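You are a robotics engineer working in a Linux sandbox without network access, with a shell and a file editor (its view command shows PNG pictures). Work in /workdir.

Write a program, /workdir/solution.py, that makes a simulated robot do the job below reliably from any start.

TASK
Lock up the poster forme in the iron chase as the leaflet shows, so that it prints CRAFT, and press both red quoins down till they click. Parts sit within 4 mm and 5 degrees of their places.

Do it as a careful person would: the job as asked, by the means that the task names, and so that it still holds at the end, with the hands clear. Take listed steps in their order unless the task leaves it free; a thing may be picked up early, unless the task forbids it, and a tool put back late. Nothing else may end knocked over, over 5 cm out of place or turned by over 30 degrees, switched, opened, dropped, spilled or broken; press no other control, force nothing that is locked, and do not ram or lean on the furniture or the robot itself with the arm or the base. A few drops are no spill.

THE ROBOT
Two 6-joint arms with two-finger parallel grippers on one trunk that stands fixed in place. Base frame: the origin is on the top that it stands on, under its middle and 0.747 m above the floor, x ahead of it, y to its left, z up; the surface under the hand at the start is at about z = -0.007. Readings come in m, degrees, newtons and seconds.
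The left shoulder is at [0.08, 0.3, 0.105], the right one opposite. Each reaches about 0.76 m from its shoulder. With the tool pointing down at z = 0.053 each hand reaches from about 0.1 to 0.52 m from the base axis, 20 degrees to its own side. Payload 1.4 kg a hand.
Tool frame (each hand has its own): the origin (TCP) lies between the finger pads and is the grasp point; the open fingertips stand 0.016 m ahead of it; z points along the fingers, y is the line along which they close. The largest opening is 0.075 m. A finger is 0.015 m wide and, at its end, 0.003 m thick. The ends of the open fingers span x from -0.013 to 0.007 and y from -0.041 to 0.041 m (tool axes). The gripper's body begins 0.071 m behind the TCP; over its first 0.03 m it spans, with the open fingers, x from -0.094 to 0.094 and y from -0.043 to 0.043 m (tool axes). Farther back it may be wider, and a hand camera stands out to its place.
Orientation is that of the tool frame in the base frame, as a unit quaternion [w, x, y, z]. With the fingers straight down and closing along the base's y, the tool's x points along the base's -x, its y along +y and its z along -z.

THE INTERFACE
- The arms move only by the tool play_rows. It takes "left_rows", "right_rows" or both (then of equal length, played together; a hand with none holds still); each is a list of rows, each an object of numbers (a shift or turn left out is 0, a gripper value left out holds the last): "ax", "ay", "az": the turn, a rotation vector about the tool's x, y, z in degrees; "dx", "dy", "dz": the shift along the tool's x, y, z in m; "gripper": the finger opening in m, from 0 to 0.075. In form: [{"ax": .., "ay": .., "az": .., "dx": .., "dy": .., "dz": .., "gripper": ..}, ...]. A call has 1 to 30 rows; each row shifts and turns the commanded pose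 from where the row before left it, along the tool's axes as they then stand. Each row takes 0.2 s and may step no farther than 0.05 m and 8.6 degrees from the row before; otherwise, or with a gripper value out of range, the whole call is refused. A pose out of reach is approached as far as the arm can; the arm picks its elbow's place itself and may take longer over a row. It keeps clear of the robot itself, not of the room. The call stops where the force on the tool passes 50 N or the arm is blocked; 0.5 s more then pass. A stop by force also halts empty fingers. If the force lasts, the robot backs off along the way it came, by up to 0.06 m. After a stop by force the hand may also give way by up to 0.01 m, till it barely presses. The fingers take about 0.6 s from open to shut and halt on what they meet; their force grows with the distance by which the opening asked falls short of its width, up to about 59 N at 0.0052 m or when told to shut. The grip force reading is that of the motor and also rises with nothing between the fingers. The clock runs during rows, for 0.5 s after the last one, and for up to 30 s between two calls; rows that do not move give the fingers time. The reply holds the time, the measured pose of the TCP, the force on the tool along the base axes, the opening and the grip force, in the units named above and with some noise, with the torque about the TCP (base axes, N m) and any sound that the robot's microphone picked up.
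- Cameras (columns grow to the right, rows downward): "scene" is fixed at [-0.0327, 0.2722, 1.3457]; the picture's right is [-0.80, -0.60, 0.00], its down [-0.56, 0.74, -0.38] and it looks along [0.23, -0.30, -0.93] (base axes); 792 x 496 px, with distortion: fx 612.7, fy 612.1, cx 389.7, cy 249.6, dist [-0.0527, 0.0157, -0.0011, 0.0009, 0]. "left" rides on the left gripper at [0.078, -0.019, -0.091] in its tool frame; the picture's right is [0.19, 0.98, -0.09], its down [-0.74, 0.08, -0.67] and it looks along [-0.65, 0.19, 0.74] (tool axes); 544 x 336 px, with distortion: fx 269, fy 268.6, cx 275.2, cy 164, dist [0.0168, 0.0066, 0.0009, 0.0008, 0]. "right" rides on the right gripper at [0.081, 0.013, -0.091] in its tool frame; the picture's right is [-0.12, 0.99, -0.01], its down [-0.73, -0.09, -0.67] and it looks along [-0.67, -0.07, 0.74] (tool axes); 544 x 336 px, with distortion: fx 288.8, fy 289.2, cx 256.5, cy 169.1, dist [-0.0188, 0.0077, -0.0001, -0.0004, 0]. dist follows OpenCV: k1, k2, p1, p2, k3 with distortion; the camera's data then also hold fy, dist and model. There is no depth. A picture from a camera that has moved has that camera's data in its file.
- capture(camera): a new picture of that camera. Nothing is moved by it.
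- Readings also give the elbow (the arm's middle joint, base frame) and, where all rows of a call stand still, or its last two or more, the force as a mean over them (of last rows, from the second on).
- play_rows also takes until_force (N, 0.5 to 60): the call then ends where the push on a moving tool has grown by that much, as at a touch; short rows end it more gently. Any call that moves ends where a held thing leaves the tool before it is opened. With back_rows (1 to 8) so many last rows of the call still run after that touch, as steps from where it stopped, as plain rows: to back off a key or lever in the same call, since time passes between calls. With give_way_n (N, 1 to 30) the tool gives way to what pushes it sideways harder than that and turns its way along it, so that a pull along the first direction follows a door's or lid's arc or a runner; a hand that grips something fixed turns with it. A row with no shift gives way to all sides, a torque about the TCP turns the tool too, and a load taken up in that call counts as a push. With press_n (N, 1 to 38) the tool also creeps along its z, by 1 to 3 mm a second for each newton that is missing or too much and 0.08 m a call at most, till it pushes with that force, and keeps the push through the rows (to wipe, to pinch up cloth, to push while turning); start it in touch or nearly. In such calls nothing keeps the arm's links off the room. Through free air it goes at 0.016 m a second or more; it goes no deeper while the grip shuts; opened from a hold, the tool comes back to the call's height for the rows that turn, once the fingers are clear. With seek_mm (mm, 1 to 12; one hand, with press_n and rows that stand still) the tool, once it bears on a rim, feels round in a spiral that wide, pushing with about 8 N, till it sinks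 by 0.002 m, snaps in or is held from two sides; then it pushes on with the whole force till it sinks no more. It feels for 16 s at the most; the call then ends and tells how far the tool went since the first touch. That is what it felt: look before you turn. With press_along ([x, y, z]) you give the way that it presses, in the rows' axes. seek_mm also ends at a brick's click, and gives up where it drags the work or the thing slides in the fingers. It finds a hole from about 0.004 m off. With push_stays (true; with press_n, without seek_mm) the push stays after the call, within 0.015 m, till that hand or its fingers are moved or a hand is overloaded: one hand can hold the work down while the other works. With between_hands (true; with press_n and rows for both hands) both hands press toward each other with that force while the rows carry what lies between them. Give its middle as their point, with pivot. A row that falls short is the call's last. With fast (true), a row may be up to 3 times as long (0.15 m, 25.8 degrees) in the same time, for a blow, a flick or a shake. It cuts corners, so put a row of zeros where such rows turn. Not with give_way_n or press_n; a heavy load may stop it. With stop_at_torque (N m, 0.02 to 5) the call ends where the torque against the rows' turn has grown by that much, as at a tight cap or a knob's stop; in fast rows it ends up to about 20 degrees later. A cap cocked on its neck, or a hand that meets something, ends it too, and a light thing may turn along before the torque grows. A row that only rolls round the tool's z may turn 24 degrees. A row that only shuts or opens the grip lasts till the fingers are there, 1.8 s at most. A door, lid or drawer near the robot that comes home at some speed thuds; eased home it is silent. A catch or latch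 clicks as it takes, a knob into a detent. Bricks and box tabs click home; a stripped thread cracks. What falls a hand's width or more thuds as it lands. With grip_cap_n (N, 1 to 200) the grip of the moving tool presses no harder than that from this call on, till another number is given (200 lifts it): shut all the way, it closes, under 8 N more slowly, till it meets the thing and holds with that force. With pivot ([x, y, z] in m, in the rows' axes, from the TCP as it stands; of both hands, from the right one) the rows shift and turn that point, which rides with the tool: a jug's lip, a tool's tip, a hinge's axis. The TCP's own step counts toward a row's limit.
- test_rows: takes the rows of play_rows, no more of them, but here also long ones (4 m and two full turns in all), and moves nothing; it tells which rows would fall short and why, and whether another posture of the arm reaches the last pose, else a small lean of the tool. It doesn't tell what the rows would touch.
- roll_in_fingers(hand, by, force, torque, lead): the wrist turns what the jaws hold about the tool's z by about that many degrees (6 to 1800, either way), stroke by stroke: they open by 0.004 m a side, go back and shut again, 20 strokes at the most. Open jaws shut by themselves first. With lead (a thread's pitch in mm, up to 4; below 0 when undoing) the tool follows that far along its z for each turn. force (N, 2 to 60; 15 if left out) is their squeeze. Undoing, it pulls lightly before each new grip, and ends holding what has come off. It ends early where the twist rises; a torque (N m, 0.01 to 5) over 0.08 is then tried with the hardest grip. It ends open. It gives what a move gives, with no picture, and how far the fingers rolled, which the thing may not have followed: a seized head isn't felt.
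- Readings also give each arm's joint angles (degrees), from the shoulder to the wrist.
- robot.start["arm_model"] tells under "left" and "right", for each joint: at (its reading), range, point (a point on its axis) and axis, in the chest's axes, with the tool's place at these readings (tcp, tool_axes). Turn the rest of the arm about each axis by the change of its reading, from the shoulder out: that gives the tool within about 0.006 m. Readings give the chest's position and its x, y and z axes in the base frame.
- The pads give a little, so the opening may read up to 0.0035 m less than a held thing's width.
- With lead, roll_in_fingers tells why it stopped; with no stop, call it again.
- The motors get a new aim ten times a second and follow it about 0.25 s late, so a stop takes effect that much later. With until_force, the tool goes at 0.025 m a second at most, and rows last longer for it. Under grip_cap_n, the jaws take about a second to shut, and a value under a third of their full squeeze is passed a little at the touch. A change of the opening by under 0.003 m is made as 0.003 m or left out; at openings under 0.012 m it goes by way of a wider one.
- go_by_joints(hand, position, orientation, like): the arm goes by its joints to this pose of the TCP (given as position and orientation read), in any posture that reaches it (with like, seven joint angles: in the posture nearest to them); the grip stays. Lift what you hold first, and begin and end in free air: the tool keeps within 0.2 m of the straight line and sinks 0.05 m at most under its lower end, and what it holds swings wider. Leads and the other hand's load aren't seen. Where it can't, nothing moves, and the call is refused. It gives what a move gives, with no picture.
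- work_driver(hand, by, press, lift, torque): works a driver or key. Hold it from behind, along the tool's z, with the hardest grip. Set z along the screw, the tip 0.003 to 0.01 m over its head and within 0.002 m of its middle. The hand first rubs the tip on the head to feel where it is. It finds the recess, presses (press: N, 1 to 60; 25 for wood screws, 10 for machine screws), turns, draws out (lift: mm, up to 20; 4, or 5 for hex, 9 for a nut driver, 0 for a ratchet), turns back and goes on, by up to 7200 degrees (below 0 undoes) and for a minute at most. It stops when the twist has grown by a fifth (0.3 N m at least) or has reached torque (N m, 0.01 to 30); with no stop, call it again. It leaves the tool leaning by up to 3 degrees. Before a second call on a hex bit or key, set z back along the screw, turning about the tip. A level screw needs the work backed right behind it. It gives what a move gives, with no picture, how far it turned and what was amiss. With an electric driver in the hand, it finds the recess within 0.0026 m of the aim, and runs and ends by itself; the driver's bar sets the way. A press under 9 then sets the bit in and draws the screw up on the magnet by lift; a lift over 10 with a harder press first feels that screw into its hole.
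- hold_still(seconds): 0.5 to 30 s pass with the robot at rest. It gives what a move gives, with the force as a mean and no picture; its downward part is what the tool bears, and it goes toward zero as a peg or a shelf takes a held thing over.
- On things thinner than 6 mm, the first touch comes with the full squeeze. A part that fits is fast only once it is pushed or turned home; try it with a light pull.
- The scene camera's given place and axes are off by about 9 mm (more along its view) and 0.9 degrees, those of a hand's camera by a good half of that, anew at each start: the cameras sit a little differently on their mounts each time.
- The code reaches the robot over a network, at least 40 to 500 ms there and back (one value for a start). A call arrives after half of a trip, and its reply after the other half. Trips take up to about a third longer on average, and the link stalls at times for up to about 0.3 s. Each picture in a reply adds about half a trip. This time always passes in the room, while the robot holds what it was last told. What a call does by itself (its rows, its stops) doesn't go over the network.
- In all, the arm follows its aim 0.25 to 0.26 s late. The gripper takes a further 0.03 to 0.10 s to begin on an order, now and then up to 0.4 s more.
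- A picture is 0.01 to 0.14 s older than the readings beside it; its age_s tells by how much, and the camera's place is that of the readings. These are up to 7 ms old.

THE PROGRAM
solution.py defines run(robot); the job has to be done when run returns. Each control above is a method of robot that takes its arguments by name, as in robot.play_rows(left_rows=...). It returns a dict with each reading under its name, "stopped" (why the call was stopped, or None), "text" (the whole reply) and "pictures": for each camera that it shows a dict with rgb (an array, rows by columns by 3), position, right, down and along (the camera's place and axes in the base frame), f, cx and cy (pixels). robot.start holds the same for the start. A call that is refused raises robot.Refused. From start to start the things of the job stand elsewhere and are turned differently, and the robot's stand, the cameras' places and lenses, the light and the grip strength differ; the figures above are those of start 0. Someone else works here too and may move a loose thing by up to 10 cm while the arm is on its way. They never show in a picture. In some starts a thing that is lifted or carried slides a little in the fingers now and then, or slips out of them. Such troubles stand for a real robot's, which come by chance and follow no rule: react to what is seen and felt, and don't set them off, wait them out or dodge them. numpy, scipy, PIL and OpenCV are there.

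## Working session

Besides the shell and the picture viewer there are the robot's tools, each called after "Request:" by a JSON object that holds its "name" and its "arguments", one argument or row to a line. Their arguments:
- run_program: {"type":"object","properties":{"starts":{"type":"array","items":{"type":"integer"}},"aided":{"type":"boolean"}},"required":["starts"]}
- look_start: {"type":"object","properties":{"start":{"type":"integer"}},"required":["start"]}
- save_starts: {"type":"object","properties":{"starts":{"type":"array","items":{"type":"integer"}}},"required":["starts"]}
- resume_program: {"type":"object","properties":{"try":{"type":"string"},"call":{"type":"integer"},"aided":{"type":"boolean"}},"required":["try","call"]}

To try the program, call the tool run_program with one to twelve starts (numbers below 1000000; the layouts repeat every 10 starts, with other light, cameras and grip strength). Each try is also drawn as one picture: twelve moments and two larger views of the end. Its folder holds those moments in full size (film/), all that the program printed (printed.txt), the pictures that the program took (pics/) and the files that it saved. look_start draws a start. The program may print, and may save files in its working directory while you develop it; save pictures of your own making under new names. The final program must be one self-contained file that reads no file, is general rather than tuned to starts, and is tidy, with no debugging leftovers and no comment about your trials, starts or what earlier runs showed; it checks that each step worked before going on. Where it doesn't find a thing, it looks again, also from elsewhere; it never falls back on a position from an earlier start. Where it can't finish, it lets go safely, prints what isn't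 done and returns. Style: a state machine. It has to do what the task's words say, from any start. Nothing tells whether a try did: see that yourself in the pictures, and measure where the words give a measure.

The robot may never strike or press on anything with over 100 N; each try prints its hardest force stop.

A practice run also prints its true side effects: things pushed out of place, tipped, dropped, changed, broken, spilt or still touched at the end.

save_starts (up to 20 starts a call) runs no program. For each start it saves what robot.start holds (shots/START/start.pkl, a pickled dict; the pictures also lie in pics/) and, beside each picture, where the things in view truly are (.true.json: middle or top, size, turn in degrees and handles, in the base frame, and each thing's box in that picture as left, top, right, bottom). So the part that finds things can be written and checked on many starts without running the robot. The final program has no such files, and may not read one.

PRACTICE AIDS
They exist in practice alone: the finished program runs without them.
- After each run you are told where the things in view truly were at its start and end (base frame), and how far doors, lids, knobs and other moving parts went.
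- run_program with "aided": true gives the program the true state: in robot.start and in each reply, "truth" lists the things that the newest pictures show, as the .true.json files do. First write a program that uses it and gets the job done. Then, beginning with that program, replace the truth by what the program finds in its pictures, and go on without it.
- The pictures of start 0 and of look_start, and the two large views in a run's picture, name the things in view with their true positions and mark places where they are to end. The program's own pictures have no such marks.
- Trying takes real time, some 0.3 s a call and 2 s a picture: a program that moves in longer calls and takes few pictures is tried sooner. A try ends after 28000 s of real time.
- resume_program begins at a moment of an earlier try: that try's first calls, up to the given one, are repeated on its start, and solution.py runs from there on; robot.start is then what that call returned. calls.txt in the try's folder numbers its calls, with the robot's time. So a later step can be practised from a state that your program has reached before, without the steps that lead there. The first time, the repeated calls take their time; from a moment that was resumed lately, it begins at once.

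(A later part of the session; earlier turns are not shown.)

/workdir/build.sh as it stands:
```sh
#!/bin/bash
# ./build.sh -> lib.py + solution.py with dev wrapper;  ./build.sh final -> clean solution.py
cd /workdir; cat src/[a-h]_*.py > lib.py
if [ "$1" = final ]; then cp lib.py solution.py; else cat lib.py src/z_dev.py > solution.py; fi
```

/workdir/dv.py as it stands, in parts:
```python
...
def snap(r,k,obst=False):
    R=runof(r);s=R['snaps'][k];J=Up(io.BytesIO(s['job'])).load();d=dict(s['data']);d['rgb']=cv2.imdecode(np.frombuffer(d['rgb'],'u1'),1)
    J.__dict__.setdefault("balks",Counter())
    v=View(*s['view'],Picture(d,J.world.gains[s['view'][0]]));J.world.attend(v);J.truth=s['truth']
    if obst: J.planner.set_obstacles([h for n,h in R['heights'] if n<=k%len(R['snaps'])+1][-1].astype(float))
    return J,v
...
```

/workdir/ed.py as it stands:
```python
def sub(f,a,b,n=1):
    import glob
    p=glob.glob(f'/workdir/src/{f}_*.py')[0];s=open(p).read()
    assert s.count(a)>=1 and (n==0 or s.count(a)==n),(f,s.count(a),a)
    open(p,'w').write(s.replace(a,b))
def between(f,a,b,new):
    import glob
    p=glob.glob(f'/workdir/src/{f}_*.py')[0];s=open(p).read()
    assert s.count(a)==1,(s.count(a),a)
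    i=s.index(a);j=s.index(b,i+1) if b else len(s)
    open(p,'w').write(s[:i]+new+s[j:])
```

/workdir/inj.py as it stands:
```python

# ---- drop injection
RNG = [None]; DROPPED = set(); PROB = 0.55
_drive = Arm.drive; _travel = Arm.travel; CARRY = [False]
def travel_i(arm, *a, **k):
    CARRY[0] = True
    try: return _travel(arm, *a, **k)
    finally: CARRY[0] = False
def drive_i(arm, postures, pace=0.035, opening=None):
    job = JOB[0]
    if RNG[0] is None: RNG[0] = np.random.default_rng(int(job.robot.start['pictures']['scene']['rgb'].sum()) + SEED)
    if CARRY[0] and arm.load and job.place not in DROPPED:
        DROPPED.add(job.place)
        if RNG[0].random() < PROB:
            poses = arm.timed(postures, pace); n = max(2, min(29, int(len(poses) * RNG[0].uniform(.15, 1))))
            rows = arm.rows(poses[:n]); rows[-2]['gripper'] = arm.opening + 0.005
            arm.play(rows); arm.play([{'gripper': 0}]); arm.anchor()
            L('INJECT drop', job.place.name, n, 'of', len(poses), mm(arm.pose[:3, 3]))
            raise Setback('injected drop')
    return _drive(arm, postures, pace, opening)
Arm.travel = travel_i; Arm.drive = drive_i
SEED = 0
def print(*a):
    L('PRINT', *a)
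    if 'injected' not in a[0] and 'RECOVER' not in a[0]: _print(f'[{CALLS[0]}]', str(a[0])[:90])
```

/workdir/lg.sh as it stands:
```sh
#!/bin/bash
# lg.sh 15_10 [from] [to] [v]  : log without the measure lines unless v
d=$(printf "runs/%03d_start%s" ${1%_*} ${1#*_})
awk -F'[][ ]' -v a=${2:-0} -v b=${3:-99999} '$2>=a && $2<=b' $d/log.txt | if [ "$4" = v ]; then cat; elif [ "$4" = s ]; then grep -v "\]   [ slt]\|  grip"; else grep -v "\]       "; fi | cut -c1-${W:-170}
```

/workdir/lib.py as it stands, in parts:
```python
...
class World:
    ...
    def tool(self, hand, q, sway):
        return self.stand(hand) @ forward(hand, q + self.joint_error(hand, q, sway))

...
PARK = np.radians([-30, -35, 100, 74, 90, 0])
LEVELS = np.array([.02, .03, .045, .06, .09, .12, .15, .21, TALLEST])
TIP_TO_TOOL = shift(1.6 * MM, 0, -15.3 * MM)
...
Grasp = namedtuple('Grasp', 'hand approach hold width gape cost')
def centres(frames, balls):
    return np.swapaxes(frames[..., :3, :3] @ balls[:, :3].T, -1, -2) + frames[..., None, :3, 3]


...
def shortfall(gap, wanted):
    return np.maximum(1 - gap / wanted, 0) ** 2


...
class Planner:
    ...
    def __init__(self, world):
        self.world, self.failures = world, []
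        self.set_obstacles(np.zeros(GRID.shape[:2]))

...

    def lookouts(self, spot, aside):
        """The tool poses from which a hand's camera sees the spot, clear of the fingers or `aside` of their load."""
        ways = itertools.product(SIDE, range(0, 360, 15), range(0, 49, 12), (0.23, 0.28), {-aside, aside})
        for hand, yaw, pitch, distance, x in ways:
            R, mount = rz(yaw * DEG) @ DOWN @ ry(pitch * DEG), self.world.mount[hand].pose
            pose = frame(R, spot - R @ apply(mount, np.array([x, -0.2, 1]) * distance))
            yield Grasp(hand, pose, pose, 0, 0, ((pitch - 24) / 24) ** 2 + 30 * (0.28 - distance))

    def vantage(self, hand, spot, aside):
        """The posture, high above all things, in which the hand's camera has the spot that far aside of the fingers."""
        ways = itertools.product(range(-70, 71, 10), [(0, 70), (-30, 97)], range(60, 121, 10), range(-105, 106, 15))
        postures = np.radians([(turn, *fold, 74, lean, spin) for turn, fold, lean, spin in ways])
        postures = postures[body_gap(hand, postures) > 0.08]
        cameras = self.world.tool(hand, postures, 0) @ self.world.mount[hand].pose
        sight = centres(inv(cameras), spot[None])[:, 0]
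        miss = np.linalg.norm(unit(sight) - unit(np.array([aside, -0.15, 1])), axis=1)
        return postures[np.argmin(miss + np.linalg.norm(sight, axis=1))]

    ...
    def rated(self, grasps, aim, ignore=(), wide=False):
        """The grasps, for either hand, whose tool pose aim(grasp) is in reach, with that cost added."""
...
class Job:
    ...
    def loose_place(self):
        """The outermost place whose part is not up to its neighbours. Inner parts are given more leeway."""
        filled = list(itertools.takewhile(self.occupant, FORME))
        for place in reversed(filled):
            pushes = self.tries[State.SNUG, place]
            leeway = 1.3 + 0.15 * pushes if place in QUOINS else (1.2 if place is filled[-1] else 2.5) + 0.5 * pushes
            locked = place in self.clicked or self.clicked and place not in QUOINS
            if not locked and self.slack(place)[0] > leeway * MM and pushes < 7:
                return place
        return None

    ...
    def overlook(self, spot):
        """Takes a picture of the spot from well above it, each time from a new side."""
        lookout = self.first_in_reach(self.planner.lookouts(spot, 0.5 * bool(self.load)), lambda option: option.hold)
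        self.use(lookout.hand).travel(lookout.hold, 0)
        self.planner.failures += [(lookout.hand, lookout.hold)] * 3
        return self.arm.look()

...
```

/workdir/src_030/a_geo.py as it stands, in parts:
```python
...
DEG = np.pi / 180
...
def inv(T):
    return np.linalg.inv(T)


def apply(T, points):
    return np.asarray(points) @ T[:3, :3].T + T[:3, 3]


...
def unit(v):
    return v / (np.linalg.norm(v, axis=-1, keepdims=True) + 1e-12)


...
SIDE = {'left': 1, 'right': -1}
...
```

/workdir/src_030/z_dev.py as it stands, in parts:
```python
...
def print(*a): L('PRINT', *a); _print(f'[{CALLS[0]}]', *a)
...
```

View /workdir/v/a.png

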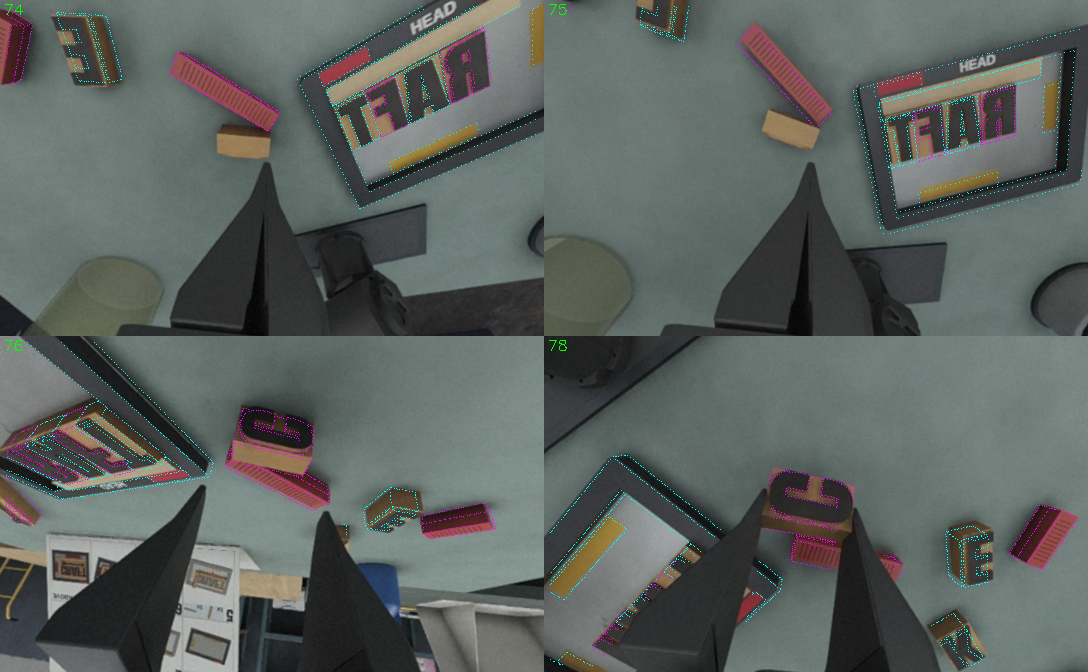

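```bash
cd /workdir && export OMP_NUM_THREADS=1 && sed -n 1,60p src/a_geo.py && cat > e12.py <<'E'
from ed import *
between('e','    def lookouts(','    def vantage','''    def lookouts(self, spot, laden):
        """Tool poses from which a hand's camera looks down on the spot, past the fingers and from a new side."""
        postures = np.random.default_rng(0).uniform(*LOOKOUT_RANGE, (60000, 6))
        windows = unit(np.array([(-0.5, -0.15, 1), (0.5, -0.15, 1), (0, -0.25, 1)][:3 - laden]))
        for hand in SIDE:
            poses = self.world.tool(hand, postures, 0)
            cameras = poses @ self.world.mount[hand].pose
            sight, eyes = centres(inv(cameras), spot[None]), cameras[:, :3, 3]
            misses = [np.linalg.norm(unit(sight) - windows, axis=2).min(1) / 0.12,
                      (np.linalg.norm(eyes - spot, axis=1) - 0.27) / 0.04,
                      np.arccos(unit(eyes - spot)[:, 2]) / (25 * DEG)]
            costs = np.square(misses).sum(0) + 30 * shortfall(poses[:, 2, 3], 0.11)
            costs += sum(12 * shortfall(np.linalg.norm(eyes - eye, axis=1), 0.15) for eye in self.eyes[-3:])
            yield from (Grasp(hand, poses[k], poses[k], 0, 0, costs[k]) for k in np.argsort(costs)[:300])

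''')
sub('e','self.world, self.failures = world, []','self.world, self.failures, self.eyes = world, [], []')
sub('e','LEVELS = np','LOOKOUT_RANGE = np.radians([[-110, -45, 45, 35, 55, -110], [110, 70, 140, 76, 125, 110]])\nLEVELS = np')
sub('g','''self.planner.lookouts(spot, 0.5 * bool(self.load))''','self.planner.lookouts(spot, bool(self.load))')
sub('g','''        self.planner.failures += [(lookout.hand, lookout.hold)] * 3
''','''        self.planner.eyes.append((lookout.hold @ self.world.mount[lookout.hand].pose)[:3, 3])
''')
sub('g','(1.2 if place is filled[-1] else 2.5) + 0.5 * pushes','min((1.2 if place is filled[-1] else 2.2) + 0.4 * pushes, 3.2)')
E
python3 e12.py; ./build.sh; sed -i 's/^    J.__dict__.setdefault("balks",Counter())/&; J.planner.__dict__.setdefault("eyes",[])/' dv.py; cat > t34.py <<'E'
from dv import *
J,v=snap('33_229',78,True); W=J.world; P=J.planner
for spot in ([.1975,.3825,0],[.17,.3,0],[.13,.42,0],[.06,.15,0],[.25,.3,0],[.3,0,0],[.5,.1,0],[.45,.5,0],[.35,.62,0],[.1,-.58,0],[.55,-.3,0],[.05,-.45,0]):
    P.eyes=[];out=[];spot=np.array(spot)
    for k in range(3):
        t=time.time();r=P.rated(P.lookouts(spot,False),lambda o:o.hold);o=r[0];C=o.hold@W.mount[o.hand].pose;P.eyes.append(C[:3,3]);s=apply(inv(C),spot)
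        out.append(f'{o.hand[0]} n{len(r)} c{o.cost:.1f} z{o.hold[2,3]:.2f} eye{(C[:3,3]-spot).round(2)} {(s[:2]/s[2]).round(1)}')
    print(spot[:2],*out,'%.1fs'%(time.time()-t))
E
python3 t34.py
```

```text
"""Locks up the poster forme: sets CRAFT in the chase and presses both quoins home.

The hand cameras measure everything. Shape models are matched to their pictures, and
a Kalman filter turns the matches into the places of the things and the errors of the
arms. Lengths are in metres, angles in radians, and the table top is z = 0.
"""
import contextlib
import enum
import functools
import itertools
from collections import Counter, namedtuple

import cv2
import numpy as np
from scipy import ndimage
from scipy.optimize import linprog
from scipy.spatial.transform import Rotation

MM = 0.001
DEG = np.pi / 180


# ------------------------------------------------------------------ geometry

def rotation(axis, angle):
    """A rotation matrix about the x, y or z axis (0, 1, 2). Like most of this section it takes arrays too."""
    i, j = (axis + 1) % 3, (axis + 2) % 3
    R = np.zeros(np.shape(angle) + (3, 3))
    R[..., axis, axis] = 1
    R[..., i, i] = R[..., j, j] = np.cos(angle)
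    R[..., j, i] = np.sin(angle)
    R[..., i, j] = -R[..., j, i]
    return R


rx, ry, rz = (functools.partial(rotation, axis) for axis in range(3))


def frame(R=np.eye(3), p=(0, 0, 0)):
    T = np.zeros(np.broadcast_shapes(R.shape[:-2], np.shape(p)[:-1]) + (4, 4))
    T[..., :3, :3], T[..., :3, 3], T[..., 3, 3] = R, p, 1
    return T


def shift(x=0.0, y=0.0, z=0.0):
    return frame(p=(x, y, z))


def inv(T):
    return np.linalg.inv(T)


def apply(T, points):
    return np.asarray(points) @ T[:3, :3].T + T[:3, 3]


def motion(step):
    """The transform for a step given as (rotation vector, translation)."""
    return frame(cv2.Rodrigues(np.array(step[:3], float))[0], step[3:6])

[0.198 0.383] l n378 c0.9 z0.15 eye[-0.03  0.06  0.25] [-0.6 -0.1] l n391 c1.4 z0.14 eye[ 0.08 -0.08  0.25] [-0.5 -0.1] l n374 c3.3 z0.13 eye[0.07 0.03 0.23] [ 0.6 -0.1] 0.4s
[0.17 0.3 ] l n369 c1.7 z0.13 eye[0.08 0.07 0.24] [ 0.6 -0.1] r n357 c1.8 z0.13 eye[ 0.01 -0.11  0.25] [-0.  -0.4] l n357 c3.4 z0.16 eye[-0.04  0.13  0.24] [-0.6 -0. ] 0.5s
[0.13 0.42] l n334 c1.5 z0.13 eye[0.06 0.1  0.24] [-0.5 -0.1] l n329 c2.3 z0.13 eye[ 0.05 -0.11  0.2 ] [ 0.5 -0.1] l n329 c2.7 z0.13 eye[-0.03  0.01  0.23] [-0.6 -0.2] 0.5s
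[0.06 0.15] l n428 c1.0 z0.17 eye[ 0.02 -0.07  0.28] [ 0.4 -0.1] l n426 c1.8 z0.15 eye[-0.08  0.03  0.22] [ 0.6 -0.1] l n426 c2.7 z0.14 eye[0.13 0.01 0.23] [-0.5 -0. ] 0.5s
[0.25 0.3 ] l n413 c0.7 z0.17 eye[-0.02  0.07  0.27] [-0.5 -0.2] l n410 c0.7 z0.18 eye[ 0.05 -0.06  0.27] [ 0.5 -0.2] l n417 c2.4 z0.16 eye[-0.13 -0.07  0.22] [ 0.5 -0.2] 0.5s
[0.3 0. ] r n504 c0.7 z0.16 eye[ 0.04 -0.01  0.27] [ 0.6 -0.2] l n510 c1.2 z0.16 eye[-0.08 -0.03  0.26] [ 0.  -0.3] l n513 c1.8 z0.17 eye[0.02 0.13 0.26] [-0.5 -0.1] 0.5s
[0.5 0.1] l n377 c1.8 z0.12 eye[-0.1   0.05  0.21] [-0.  -0.3] l n383 c2.6 z0.14 eye[-0.12 -0.12  0.22] [-0.  -0.2] l n390 c4.7 z0.13 eye[-0.02  0.03  0.23] [-0.1 -0.3] 0.5s
[0.45 0.5 ] l n441 c0.5 z0.18 eye[-0.04 -0.06  0.26] [ 0.5 -0.2] l n446 c1.2 z0.14 eye[0.07 0.01 0.25] [ 0.4 -0.1] l n448 c1.8 z0.20 eye[-0.12  0.06  0.27] [-0.5 -0.1] 0.5s
[0.35 0.62] l n419 c0.6 z0.13 eye[-0.02  0.04  0.24] [ 0.  -0.2] l n421 c1.9 z0.14 eye[-0.01 -0.07  0.25] [-0.1 -0.3] l n422 c2.0 z0.16 eye[ 0.11 -0.01  0.25] [ 0.4 -0.1] 0.5s
[ 0.1  -0.58] r n70 c6.6 z0.12 eye[0.01 0.23 0.21] [-0.5 -0.2] l n68 c48.1 z0.14 eye[0.09 0.45 0.17] [-0.4 -0.6] l n64 c51.5 z0.09 eye[0.01 0.39 0.18] [-0.9 -0.8] 0.5s
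[ 0.55 -0.3 ] r n456 c0.8 z0.13 eye[-0.05 -0.01  0.25] [ 0.  -0.2] r n455 c2.0 z0.15 eye[0.06 0.07 0.23] [-0.7 -0.2] r n457 c2.2 z0.16 eye[-0.11  0.13  0.24] [ 0.  -0.3] 0.4s
[ 0.05 -0.45] r n84 c6.1 z0.12 eye[0.16 0.16 0.17] [-0.6 -0.2] r n74 c8.5 z0.15 eye[0.08 0.16 0.22] [-0.7 -0.2] r n65 c9.4 z0.20 eye[0.23 0.08 0.25] [-0.5 -0. ] 0.5s
```

```bash
cd /workdir; ./build.sh; cat inj.py >> solution.py
```

```text
(no output)
```

Request:
{"name": "run_program", "arguments": {
  "starts": [51,53,54,57,59,68],
  "aided": true
}}

```text
start 51: the program ran to its end; ended at 1350 s after 824 calls; force stops 0; side effects: none; picture: runs/034_start51/film.png
truly, at the start (base frame, m): iron chase middle [0.287, -0.169, -0.002], turned -89.0 degrees; wooden t letter middle [0.243, 0.064, 0.001], turned 113.0 degrees; wooden f letter middle [0.094, -0.105, 0.001], turned -145.0 degrees; wooden a letter middle [0.126, 0.041, 0.001], turned 82.0 degrees; wooden r letter middle [0.116, 0.17, 0.001], turned 23.0 degrees; wooden c letter middle [0.379, 0.021, 0.001], turned 177.0 degrees; wooden arrow block middle [0.327, -0.317, 0.001], turned 179.0 degrees; long furniture strip middle [0.127, -0.58, -0.002], turned 19.0 degrees; long furniture strip middle [0.285, -0.407, -0.002], turned 7.0 degrees; short furniture strip middle [0.318, -0.476, -0.002], turned 0.0 degrees; long wedge quoin middle [0.169, -0.364, 0.001], turned 82.0 degrees; short wedge quoin middle [0.046, 0.089, 0.001], turned 31.0 degrees; wooden k letter middle [0.413, 0.161, 0.001], turned -120.0 degrees; wooden e letter middle [0.32, 0.128, 0.002], turned -102.0 degrees; poster forme leaflet middle [0.576, -0.119, 0.123], turned -86.0 degrees; developer tank middle [0.352, -0.71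, 0.055], turned -4.0 degrees
truly, at the end (base frame, m): iron chase middle [0.288, -0.169, -0.002], turned -89.0 degrees; wooden t letter middle [0.309, -0.085, 0.005], turned -89.0 degrees; wooden f letter middle [0.309, -0.113, 0.005], turned -89.0 degrees; wooden a letter middle [0.31, -0.145, 0.005], turned -89.0 degrees; wooden r letter middle [0.311, -0.18, 0.005], turned -89.0 degrees; wooden c letter middle [0.312, -0.212, 0.005], turned -89.0 degrees; wooden arrow block middle [0.273, -0.15, 0.005], turned -89.0 degrees; long furniture strip middle [0.253, -0.151, 0.002], turned 91.0 degrees; long furniture strip middle [0.343, -0.149, 0.002], turned 91.0 degrees; short furniture strip middle [0.3, -0.237, 0.002], turned 2.0 degrees; long wedge quoin middle [0.233, -0.152, 0.005], turned -88.0 degrees; short wedge quoin middle [0.3, -0.255, 0.005], turned -89.0 degrees; developer tank middle [0.352, -0.71, 0.055], turned -4.0 degrees; cardboard core middle [0.018, -0.739, 0.135], turned 144.0 degrees
[704] PICK: the right hand is held up
[821] The forme is locked up.
calls 824 looks 167 t 1350 cpu 186 scale 0.961 clicked 2

start 53: the program ran to its end; ended at 1463 s after 850 calls; force stops 0; side effects: none; picture: runs/034_start53/film.png
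truly, at the start (base frame, m): iron chase middle [0.292, 0.066, -0.001], turned -81.0 degrees; wooden t letter middle [0.156, 0.286, 0.003], turned 36.0 degrees; wooden f letter middle [0.312, 0.245, 0.003], turned -47.0 degrees; wooden a letter middle [0.189, 0.454, 0.003], turned 9.0 degrees; wooden r letter middle [0.323, 0.315, 0.003], turned -85.0 degrees; wooden c letter middle [0.078, 0.158, 0.003], turned -165.0 degrees; wooden arrow block middle [0.376, -0.067, 0.003], turned 5.0 degrees; long furniture strip middle [0.389, -0.148, -0.001], turned 8.0 degrees; long furniture strip middle [0.198, -0.177, -0.001], turned -13.0 degrees; short furniture strip middle [0.466, -0.281, -0.001], turned 35.0 degrees; long wedge quoin middle [0.457, 0.163, 0.002], turned -103.0 degrees; short wedge quoin middle [0.219, 0.299, 0.002], turned 0.0 degrees; cardboard core middle [0.528, -0.419, 0.137], turned -123.0 degrees; wooden k letter middle [0.44, 0.431, 0.003], turned -108.0 degrees; wooden e letter middle [0.285, 0.411, 0.018], turned -122.0 degrees; poster forme leaflet middle [0.618, 0.136, 0.124], turned -96.0 degrees
truly, at the end (base frame, m): iron chase middle [0.294, 0.068, -0.001], turned -81.0 degrees; wooden t letter middle [0.303, 0.152, 0.006], turned -81.0 degrees; wooden f letter middle [0.307, 0.125, 0.006], turned -81.0 degrees; wooden a letter middle [0.312, 0.094, 0.006], turned -81.0 degrees; wooden r letter middle [0.318, 0.06, 0.006], turned -81.0 degrees; wooden c letter middle [0.323, 0.029, 0.006], turned -81.0 degrees; wooden arrow block middle [0.277, 0.084, 0.006], turned -81.0 degrees; long furniture strip middle [0.257, 0.08, 0.003], turned -81.0 degrees; long furniture strip middle [0.345, 0.095, 0.003], turned -81.0 degrees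; short furniture strip middle [0.315, 0.004, 0.003], turned 9.0 degrees; long wedge quoin middle [0.239, 0.077, 0.006], turned -81.0 degrees; short wedge quoin middle [0.318, -0.015, 0.006], turned -81.0 degrees; wooden e letter middle [0.285, 0.411, 0.018], turned -122.0 degrees; tub middle [0.271, 0.601, 0.056], turned -173.0 degrees; cardboard core middle [0.528, -0.419, 0.137], turned -123.0 degrees; wooden k letter middle [0.44, 0.431, 0.003], turned -108.0 degrees
[416] PICK: the C is not where it was
[848] The forme is locked up.
calls 850 looks 171 t 1463 cpu 205 scale 0.947 clicked 2

start 54: the program ran to its end; ended at 1104 s after 437 calls; force stops 0; side effects: none; picture: runs/034_start54/film.png
truly, at the start (base frame, m): iron chase middle [0.32, 0.145, 0.001], turned -78.0 degrees; wooden t letter middle [0.163, 0.259, 0.005], turned -166.0 degrees; wooden f letter middle [0.122, 0.532, 0.005], turned 31.0 degrees; wooden a letter middle [0.282, 0.405, 0.005], turned -112.0 degrees; wooden r letter middle [0.455, 0.304, 0.005], turned 161.0 degrees; wooden c letter middle [0.303, 0.337, 0.005], turned 32.0 degrees; wooden arrow block middle [0.486, -0.089, 0.005], turned -77.0 degrees; long furniture strip middle [0.234, -0.022, 0.001], turned 167.0 degrees; long furniture strip middle [0.301, -0.093, 0.001], turned 164.0 degrees; short furniture strip middle [0.149, -0.175, 0.001], turned 117.0 degrees; long wedge quoin middle [0.475, 0.171, 0.004], turned 114.0 degrees; short wedge quoin middle [0.36, 0.602, 0.004], turned -120.0 degrees; wooden k letter middle [0.477, 0.442, 0.012], turned 121.0 degrees; wooden e letter middle [0.315, 0.5, 0.006], turned -59.0 degrees; oil can middle [0.662, -0.313, 0.087], turned -139.0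 degrees; poster forme leaflet middle [0.634, 0.136, 0.126], turned -94.0 degrees
truly, at the end (base frame, m): iron chase middle [0.321, 0.145, 0.001], turned -79.0 degrees; wooden t letter middle [0.327, 0.228, 0.009], turned -79.0 degrees; wooden f letter middle [0.284, 0.444, 0.018], turned -21.0 degrees; wooden a letter middle [0.281, 0.405, 0.005], turned -112.0 degrees; wooden r letter middle [0.455, 0.304, 0.005], turned 161.0 degrees; wooden c letter middle [0.303, 0.337, 0.005], turned 32.0 degrees; wooden arrow block middle [0.486, -0.089, 0.005], turned -77.0 degrees; long furniture strip middle [0.371, 0.173, 0.005], turned 101.0 degrees; long furniture strip middle [0.301, -0.093, 0.001], turned 164.0 degrees; short furniture strip middle [0.149, -0.175, 0.001], turned 117.0 degrees; long wedge quoin middle [0.475, 0.171, 0.004], turned 114.0 degrees; short wedge quoin middle [0.36, 0.602, 0.004], turned -120.0 degrees; wooden e letter middle [0.315, 0.5, 0.006], turned -59.0 degrees; cardboard core middle [0.006, 0.647, 0.139], turned -43.0 degrees; wooden k letter middle [0.477, 0.442, 0.012], turned 121.0 degrees
[437] Not done: the head strip is not checked, the letter T is not checked, the letter F is not 
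calls 437 looks 153 t 1104 cpu 285 scale 0.938 clicked 0

start 57: the program ran to its end; ended at 1085 s after 584 calls; force stops 0; side effects: none; picture: runs/034_start57/film.png
truly, at the start (base frame, m): iron chase middle [0.326, 0.219, 0.003], turned -97.0 degrees; wooden t letter middle [0.163, 0.467, 0.007], turned -104.0 degrees; wooden f letter middle [0.336, 0.432, 0.007], turned -177.0 degrees; wooden r letter middle [0.192, 0.371, 0.007], turned -161.0 degrees; wooden c letter middle [0.377, 0.619, 0.007], turned -109.0 degrees; wooden arrow block middle [0.305, 0.074, 0.007], turned -8.0 degrees; long furniture strip middle [0.264, -0.008, 0.003], turned 17.0 degrees; long furniture strip middle [0.463, 0.333, 0.003], turned -68.0 degrees; short furniture strip middle [0.366, -0.184, 0.003], turned 146.0 degrees; long wedge quoin middle [0.38, -0.066, 0.006], turned -62.0 degrees; short wedge quoin middle [0.19, 0.135, 0.006], turned 59.0 degrees; tub middle [0.566, -0.279, 0.06], turned -160.0 degrees; wooden k letter middle [0.463, 0.491, 0.015], turned 115.0 degrees; poster forme leaflet middle [0.612, 0.166, 0.128], turned -96.0 degrees; wooden e letter middle [0.308, 0.515, 0.006], turned -50.0 degrees; developer tank middle [0.566, 0.573, 0.061], turned 59.0 degrees
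truly, at the end (base frame, m): iron chase middle [0.327, 0.22, 0.003], turned -97.0 degrees; wooden t letter middle [0.359, 0.299, 0.011], turned -97.0 degrees; wooden f letter middle [0.356, 0.272, 0.011], turned -97.0 degrees; wooden a letter middle [0.352, 0.241, 0.011], turned -97.0 degrees; wooden r letter middle [0.348, 0.206, 0.011], turned -97.0 degrees; wooden c letter middle [0.344, 0.175, 0.011], turned -97.0 degrees; wooden arrow block middle [0.315, 0.24, 0.011], turned -97.0 degrees; long furniture strip middle [0.384, 0.232, 0.007], turned 83.0 degrees; long furniture strip middle [0.451, 0.353, 0.003], turned -92.0 degrees; long wedge quoin middle [0.38, -0.066, 0.006], turned -62.0 degrees; short wedge quoin middle [0.19, 0.135, 0.006], turned 59.0 degrees; wooden e letter middle [0.308, 0.515, 0.006], turned -50.0 degrees; wooden k letter middle [0.463, 0.491, 0.015], turned 115.0 degrees; cardboard core middle [0.31, 0.74, 0.141], turned -172.0 degrees; tub middle [0.566, -0.279, 0.06], turned -160.0 degrees; developer tank middle [0.566, 0.573, 0.061], turned 59.0 degrees
[464] PICK: the long strip is not where it was
[582] Not done: the head strip is not checked, the letter T is not checked, the letter F is not 
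calls 584 looks 132 t 1085 cpu 153 scale 0.950 clicked 0

start 59: the program ran to its end; ended at 1403 s after 837 calls; force stops 0; side effects: none; picture: runs/034_start59/film.png
truly, at the start (base frame, m): iron chase middle [0.23, 0.178, 0.003], turned -78.0 degrees; wooden t letter middle [0.284, 0.481, 0.007], turned 37.0 degrees; wooden f letter middle [0.39, 0.325, 0.007], turned -104.0 degrees; wooden a letter middle [0.445, 0.267, 0.007], turned -28.0 degrees; wooden r letter middle [0.369, 0.153, 0.007], turned 97.0 degrees; wooden arrow block middle [0.349, -0.03, 0.007], turned -41.0 degrees; long furniture strip middle [0.127, -0.036, 0.003], turned -159.0 degrees; long furniture strip middle [0.337, -0.133, 0.003], turned -71.0 degrees; short furniture strip middle [0.201, -0.159, 0.003], turned 43.0 degrees; long wedge quoin middle [0.292, 0.363, 0.006], turned -139.0 degrees; short wedge quoin middle [0.377, 0.518, 0.006], turned -143.0 degrees; wooden k letter middle [0.441, 0.408, 0.007], turned -88.0 degrees; wooden e letter middle [0.355, 0.457, 0.007], turned -109.0 degrees; oil can middle [0.602, 0.469, 0.089], turned 42.0 degrees; poster forme leaflet middle [0.607, 0.033, 0.128], turned -93.0 degrees; developer tank middle [0.088, 0.614, 0.061], turned 125.0 degrees
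truly, at the end (base frame, m): iron chase middle [0.23, 0.178, 0.003], turned -78.0 degrees; wooden t letter middle [0.235, 0.26, 0.01], turned -78.0 degrees; wooden f letter middle [0.241, 0.234, 0.01], turned -78.0 degrees; wooden a letter middle [0.247, 0.204, 0.01], turned -78.0 degrees; wooden r letter middle [0.254, 0.172, 0.01], turned -78.0 degrees; wooden c letter middle [0.26, 0.142, 0.01], turned -78.0 degrees; wooden arrow block middle [0.213, 0.193, 0.01], turned -78.0 degrees; long furniture strip middle [0.279, 0.207, 0.007], turned -78.0 degrees; long furniture strip middle [0.194, 0.189, 0.007], turned -78.0 degrees; short furniture strip middle [0.253, 0.117, 0.007], turned -168.0 degrees; long wedge quoin middle [0.176, 0.185, 0.01], turned 102.0 degrees; short wedge quoin middle [0.257, 0.099, 0.01], turned 102.0 degrees; wooden e letter middle [0.355, 0.457, 0.007], turned -109.0 degrees; wooden k letter middle [0.441, 0.408, 0.007], turned -88.0 degrees; developer tank middle [0.088, 0.614, 0.061], turned 125.0 degrees
[803] SET: the long quoin is not where it was
[835] The forme is locked up.
calls 837 looks 175 t 1403 cpu 219 scale 0.920 clicked 2

start 68: the program ran to its end; ended at 1014 s after 602 calls; force stops 0; side effects: none; picture: runs/034_start68/film.png
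truly, at the start (base frame, m): 
truly, at the end (base frame, m): 
[599] The forme is locked up.
calls 602 looks 129 t 1014 cpu 118 scale 0.999 clicked 2
```

```bash
cd /workdir && export OMP_NUM_THREADS=1; grep -c INJECT runs/034*/log.txt; W=200 ./lg.sh 34_54 140 440 s | grep -v "RECOVER\|SEARCH\|=> scale" | head -30; echo; W=260 ./lg.sh 34_57 425 584 s | grep -v "RECOVER\|SEARCH\|=> scale" | sed 's/TRUE (38[^|]*|/TRUE/' | head -40
```

```text
runs/034_start51/log.txt:6
runs/034_start53/log.txt:7
runs/034_start54/log.txt:2
runs/034_start57/log.txt:3
runs/034_start59/log.txt:7
runs/034_start68/log.txt:1
[140 320s]   => head strip (0.3 -0.1 0.2)<-0.0> true (0.9 0.9) 0 z4 t0
[141 320s]   ! test_rows None {'left hand would fall short': "row 13, 14 (row 13: the arm would meet the robot's body; short by 0.008 m and 1.0 degrees; no clear posture reaches the last pose from her
[142 320s]   ! test_rows None {'left hand would fall short': "row 15, 16 (row 15: the arm would meet the robot's body; short by 0.008 m and 1.0 degrees; no clear posture reaches the last pose from her
[143 320s]   ! test_rows None {'left hand would fall short': "row 17, 18 (row 17: the arm would meet the robot's body; short by 0.007 m and 1.0 degrees; no clear posture reaches the last pose from her
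[145 320s] PICK letter T cpu 66
[145 320s]   grasp left w 47.3 cost 6.7 tilt 24 at (154.2 255.8 0.0) 
[153 339s] SET letter T cpu 66
[176 378s]   => letter T (0.4 -8.7 0.0)<0.5> true (-1.0 -9.3) 1 z4 t0
[176 378s] SNUG letter T cpu 67
[189 405s]   => letter T (0.8 0.2 0.1)<-0.1> true (-0.3 -0.3) 0 z4 t0
[191 405s] PICK letter F cpu 68
[191 405s]   grasp left w 47.4 cost 0.0 tilt 0 at (104.8 524.7 -0.0) 
[199 422s] SET letter F cpu 69
[203 429s] INJECT drop letter F 12 of 21 (295.1 378.3 69.8)
[203 429s] PRINT SET: injected drop
[211 438s] FALL F None TRUE (284.0 444.0 18.0) yaw -21.0 tilt 90 z (-6.0 42.0)
[215 448s] FALL F None TRUE (284.0 444.0 18.0) yaw -21.0 tilt 90 z (-6.0 42.0)
[215 448s] SURVEY letter F cpu 78
[273 599s] SURVEY letter F cpu 132
[327 766s] SURVEY letter F cpu 183
[381 934s] SURVEY letter F cpu 234
[437 1104s] UNLOAD letter F cpu 285
[437 1104s] LEAVE letter F cpu 285
[437 1104s] PRINT Not done: the head strip is not checked, the letter T is not checked, the letter F is not set, the letter A is not set, the letter R is not set, the letter C is not set, the arrow is
[437 1104s] END head strip (1.0 0.2 0.1)<-0.0> true (-0.0 0.5) 0 z4 t0; letter T (0.9 0.3 -0.3)<-0.1> true (-0.2 -0.3) 0 z4 t0

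[428 792s]   => arrow (0.2 0.1 0.2)<-0.0> true (-0.2 -0.5) 0 z3 t0
[430 792s] PICK foot strip cpu 114
[430 792s]   grasp left w 15.9 cost 1.1 tilt 8 at (451.3 287.6 0.2) 
[440 810s] RIGHT foot strip cpu 117
[459 852s] FALL long strip score 0.49 topples 0 (463.3 348.0 -1.6) yaw 89 tilt 7 TRUE (465.0 357.0 4.0) yaw -90.0 tilt 90 z (-4.0 12.0)
[461 852s] PICK foot strip cpu 121
[461 852s]   grasp left w 15.9 cost 1.0 tilt 0 at (465.6 346.8 0.0) 
[464 859s] PRINT PICK: the long strip is not where it was
[472 868s] FALL long strip score 0.32 topples 0 (472.4 255.4 -1.4) yaw 88 tilt 1 TRUE (471.0 261.0 4.0) yaw -90.0 tilt 90 z (-4.0 12.0)
[474 868s] PICK foot strip cpu 127
[474 868s]   grasp left w 15.9 cost 4.1 tilt 16 at (470.5 255.5 0.1) 
[483 887s] RIGHT foot strip cpu 131
[503 934s] FALL long strip score 0.56 topples 0 (463.8 351.4 -2.9) yaw 111 tilt 3 TRUE (464.0 359.0 4.0) yaw -68.0 tilt 90 z (-4.0 12.0)
[505 934s] PICK foot strip cpu 136
[505 934s]   grasp left w 15.9 cost 0.5 tilt 8 at (464.4 351.2 -0.1) 
[514 950s] RIGHT foot strip cpu 138
[532 983s] FALL long strip score 0.55 topples 0 (464.6 345.5 1.5) yaw 89 tilt 1 TRUE (464.0 353.0 4.0) yaw -90.0 tilt 90 z (-4.0 12.0)
[534 983s] PICK foot strip cpu 143
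[534 983s]   grasp left w 15.9 cost 1.0 tilt 0 at (463.7 345.1 0.2) 
[544 1003s] RIGHT foot strip cpu 146
[562 1043s] FALL long strip score 0.54 topples 0 (468.9 346.6 -1.8) yaw 90 tilt 4 TRUE (470.0 353.0 4.0) yaw -89.0 tilt 90 z (-4.0 12.0)
[564 1043s] PICK foot strip cpu 150
[564 1043s]   grasp left w 15.9 cost 1.7 tilt 8 at (469.5 345.0 -0.1) 
[573 1059s] RIGHT foot strip cpu 153
[582 1080s] UNLOAD foot strip cpu 153
[582 1080s] LEAVE foot strip cpu 153
[582 1080s] PRINT Not done: the head strip is not checked, the letter T is not checked, the letter F is not checked, the letter A is not checked, the letter R is not checked, the letter C is not checked, the arrow is not checked, the foot strip is not set, the
[584 1085s] END head strip (-0.1 0.3 0.0)<-0.2> true (-0.7 0.5) 0 z3 t0; letter T (0.1 0.4 0.2)<0.0> true (-1.2 -0.2) 0 z3 t0; letter F (0.3 0.3 0.1)<-0.0> true (-1.1 0.1) 0 z3 t0; letter A (0.2 0.3 0.2)<-0.5> true (-1.1 -0.1) 0 z3 t0; letter R (0.5 0.2 0.2)<0
```

```bash
cd /workdir && sed -n 1,62p src/b_shapes.py; sed -n 128,160p src/b_shapes.py; grep -n "topples\|long_axis" src/[c-g]*.py | cut -c1-60 | wc -l
```

```text
# -------------------------------------------------------------------- shapes
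# Outlines are in millimetres at nominal size; the common scale is measured in the run.

TABLE, WOOD, WOOD_SIDE, INK, RED, RED_SIDE, IRON, PLATE, YELLOW, BLACK = range(10)
SHADED = {WOOD: WOOD_SIDE, RED: RED_SIDE}
CUES = np.array([(0, 0, 0), (1, 0, .1), (.9, 0, -.5), (.1, 0, -.35), (0, 1, -.1), (0, 1, -.6),
                 (0, 0, -.3), (0, 0, .2), (1, 0, .1), (0, 0, -.5)], 'f4')
BEVEL = 0.15
Face = namedtuple('Face', 'loops normal material')


class Shape:
    """A solid made of flat faces, with points along the edges that pictures are matched to."""

    def __init__(self, faces, edges=None, boxes=None):
        self.faces = [Face([np.array(loop) * MM for loop in f.loops], f.normal, f.material) for f in faces]
        keys = [(f.material, int(np.argmax(np.r_[f.normal, -f.normal]))) for f in faces]
        tints = sorted(set(keys))
        self.tint = [tints.index(key) for key in keys]
        self.materials = [material for material, _ in tints]
        loops = [np.array(loop) for f in faces for loop in f.loops]
        if edges is None:
            edges = sorted({tuple(sorted((tuple(a), tuple(b)))) for loop in loops for a, b in pairs(loop)})
        points, tangents = [], []
        for a, b in np.array(edges, float):
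            count = max(1, int(np.linalg.norm(b - a) / 1.5))
            points += [a + (b - a) * (k + 0.5) / count for k in range(count)]
            tangents += [unit(b - a)] * count
        self.points, self.tangents = np.array(points) * MM, np.array(tangents)
        low, high = np.vstack(loops).min(0) * MM, np.vstack(loops).max(0) * MM
        self.size = high - low
        self.long_axis = int(self.size[1] > self.size[0])
        self.corners = np.array(list(itertools.product(*zip(low, high))))
        self.boxes = np.array(boxes) * MM if boxes else [(low, high)]


def pairs(loop):
    return zip(loop, np.roll(loop, -1, axis=0))


def oblong(width, depth, x=0, y=0):
    return [(x + a * width / 2, y + b * depth / 2) for a, b in ((1, -1), (1, 1), (-1, 1), (-1, -1))]


def raised(loop, z):
    return np.array([(x, y, z) for x, y in loop], float)


def lid(loops, z, material, up=1):
    return [Face([raised(loop, z) for loop in loops], np.array([0.0, 0.0, up]), material)]


def walls(lower, z0, upper, z1, material):
    quads = [(a, b, d, c) for (a, b), (c, d) in zip(pairs(raised(lower, z0)), pairs(raised(upper, z1)))]
    return [Face([q], unit(np.cross(q[2] - q[0], q[3] - q[1])), SHADED.get(material, material)) for q in quads]


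def loft(sections, material):
    faces = lid([sections[0][0]], sections[0][1], material, -1) + lid([sections[-1][0]], sections[-1][1], material)
    return faces + [f for a, b in zip(sections, sections[1:]) for f in walls(*a, *b, material)]
    'C': type_block(31, 50.8, [0, -24.3, 7, -23, 12, -18.8, 14, -11, 14, 11, 12, 18.8, 7, 23, 0, 24.3, -7, 23,
                               -12, 19, -14, 12, -14, 5, -2.7, 5, -2.6, 15, 2.6, 15, 2.6, -15, -2.6, -15, -2.7, -3.4,
                               -14, -3.4, -14, -11, -12, -18.8, -7, -23]),
    'E': type_block(26.2, 50.8, [11.5, -23.8, 11.5, 23.8, -11, 23.8, -11, 14.2, .3, 14.2, .3, 5.2, -10.5, 5.2,
                                 -10.5, -4, .3, -4, .3, -14.2, -11.5, -14.2, -11.5, -23.8]),
    'K': type_block(36.2, 50.8, [16.5, -23.8, 16.5, 23.8, 3.8, 23.8, 3.8, 5, -1.8, 23.8, -14.8, 23.8, -7.8, 2.3,
                                 -16.5, -23.8, -3, -23.8, 3.7, -2.5, 3.7, -23.8]),
}
FLOOR, TYPE_HIGH = 4 * MM, 27.3 * MM
LETTERS = tuple('TFARCEK')
SPARE_LETTERS = ('E', 'K')
PLAIN = ('long strip', 'short strip', 'long quoin', 'short quoin')
RIB_PITCH = 4.03 * MM


@functools.lru_cache(None)
def shape_of(kind, topples):
    """The shape of a thing that has toppled that many times about its long axis."""
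    shape = SHAPES.get(kind)
    if not topples:
        return shape
    R = rotation(shape.long_axis, topples * np.pi / 2).round()
    corners = shape.corners @ R.T
    foot, lit, faces = (*corners.mean(0)[:2], corners[:, 2].min()), {side: top for top, side in SHADED.items()}, []
    for loops, normal, material in shape.faces:
        lighting = lit if R[2] @ normal > 0.9 else SHADED
        faces.append(Face([(loop @ R.T - foot) / MM for loop in loops], R @ normal, lighting.get(material, material)))
    return Shape(faces)
27
```

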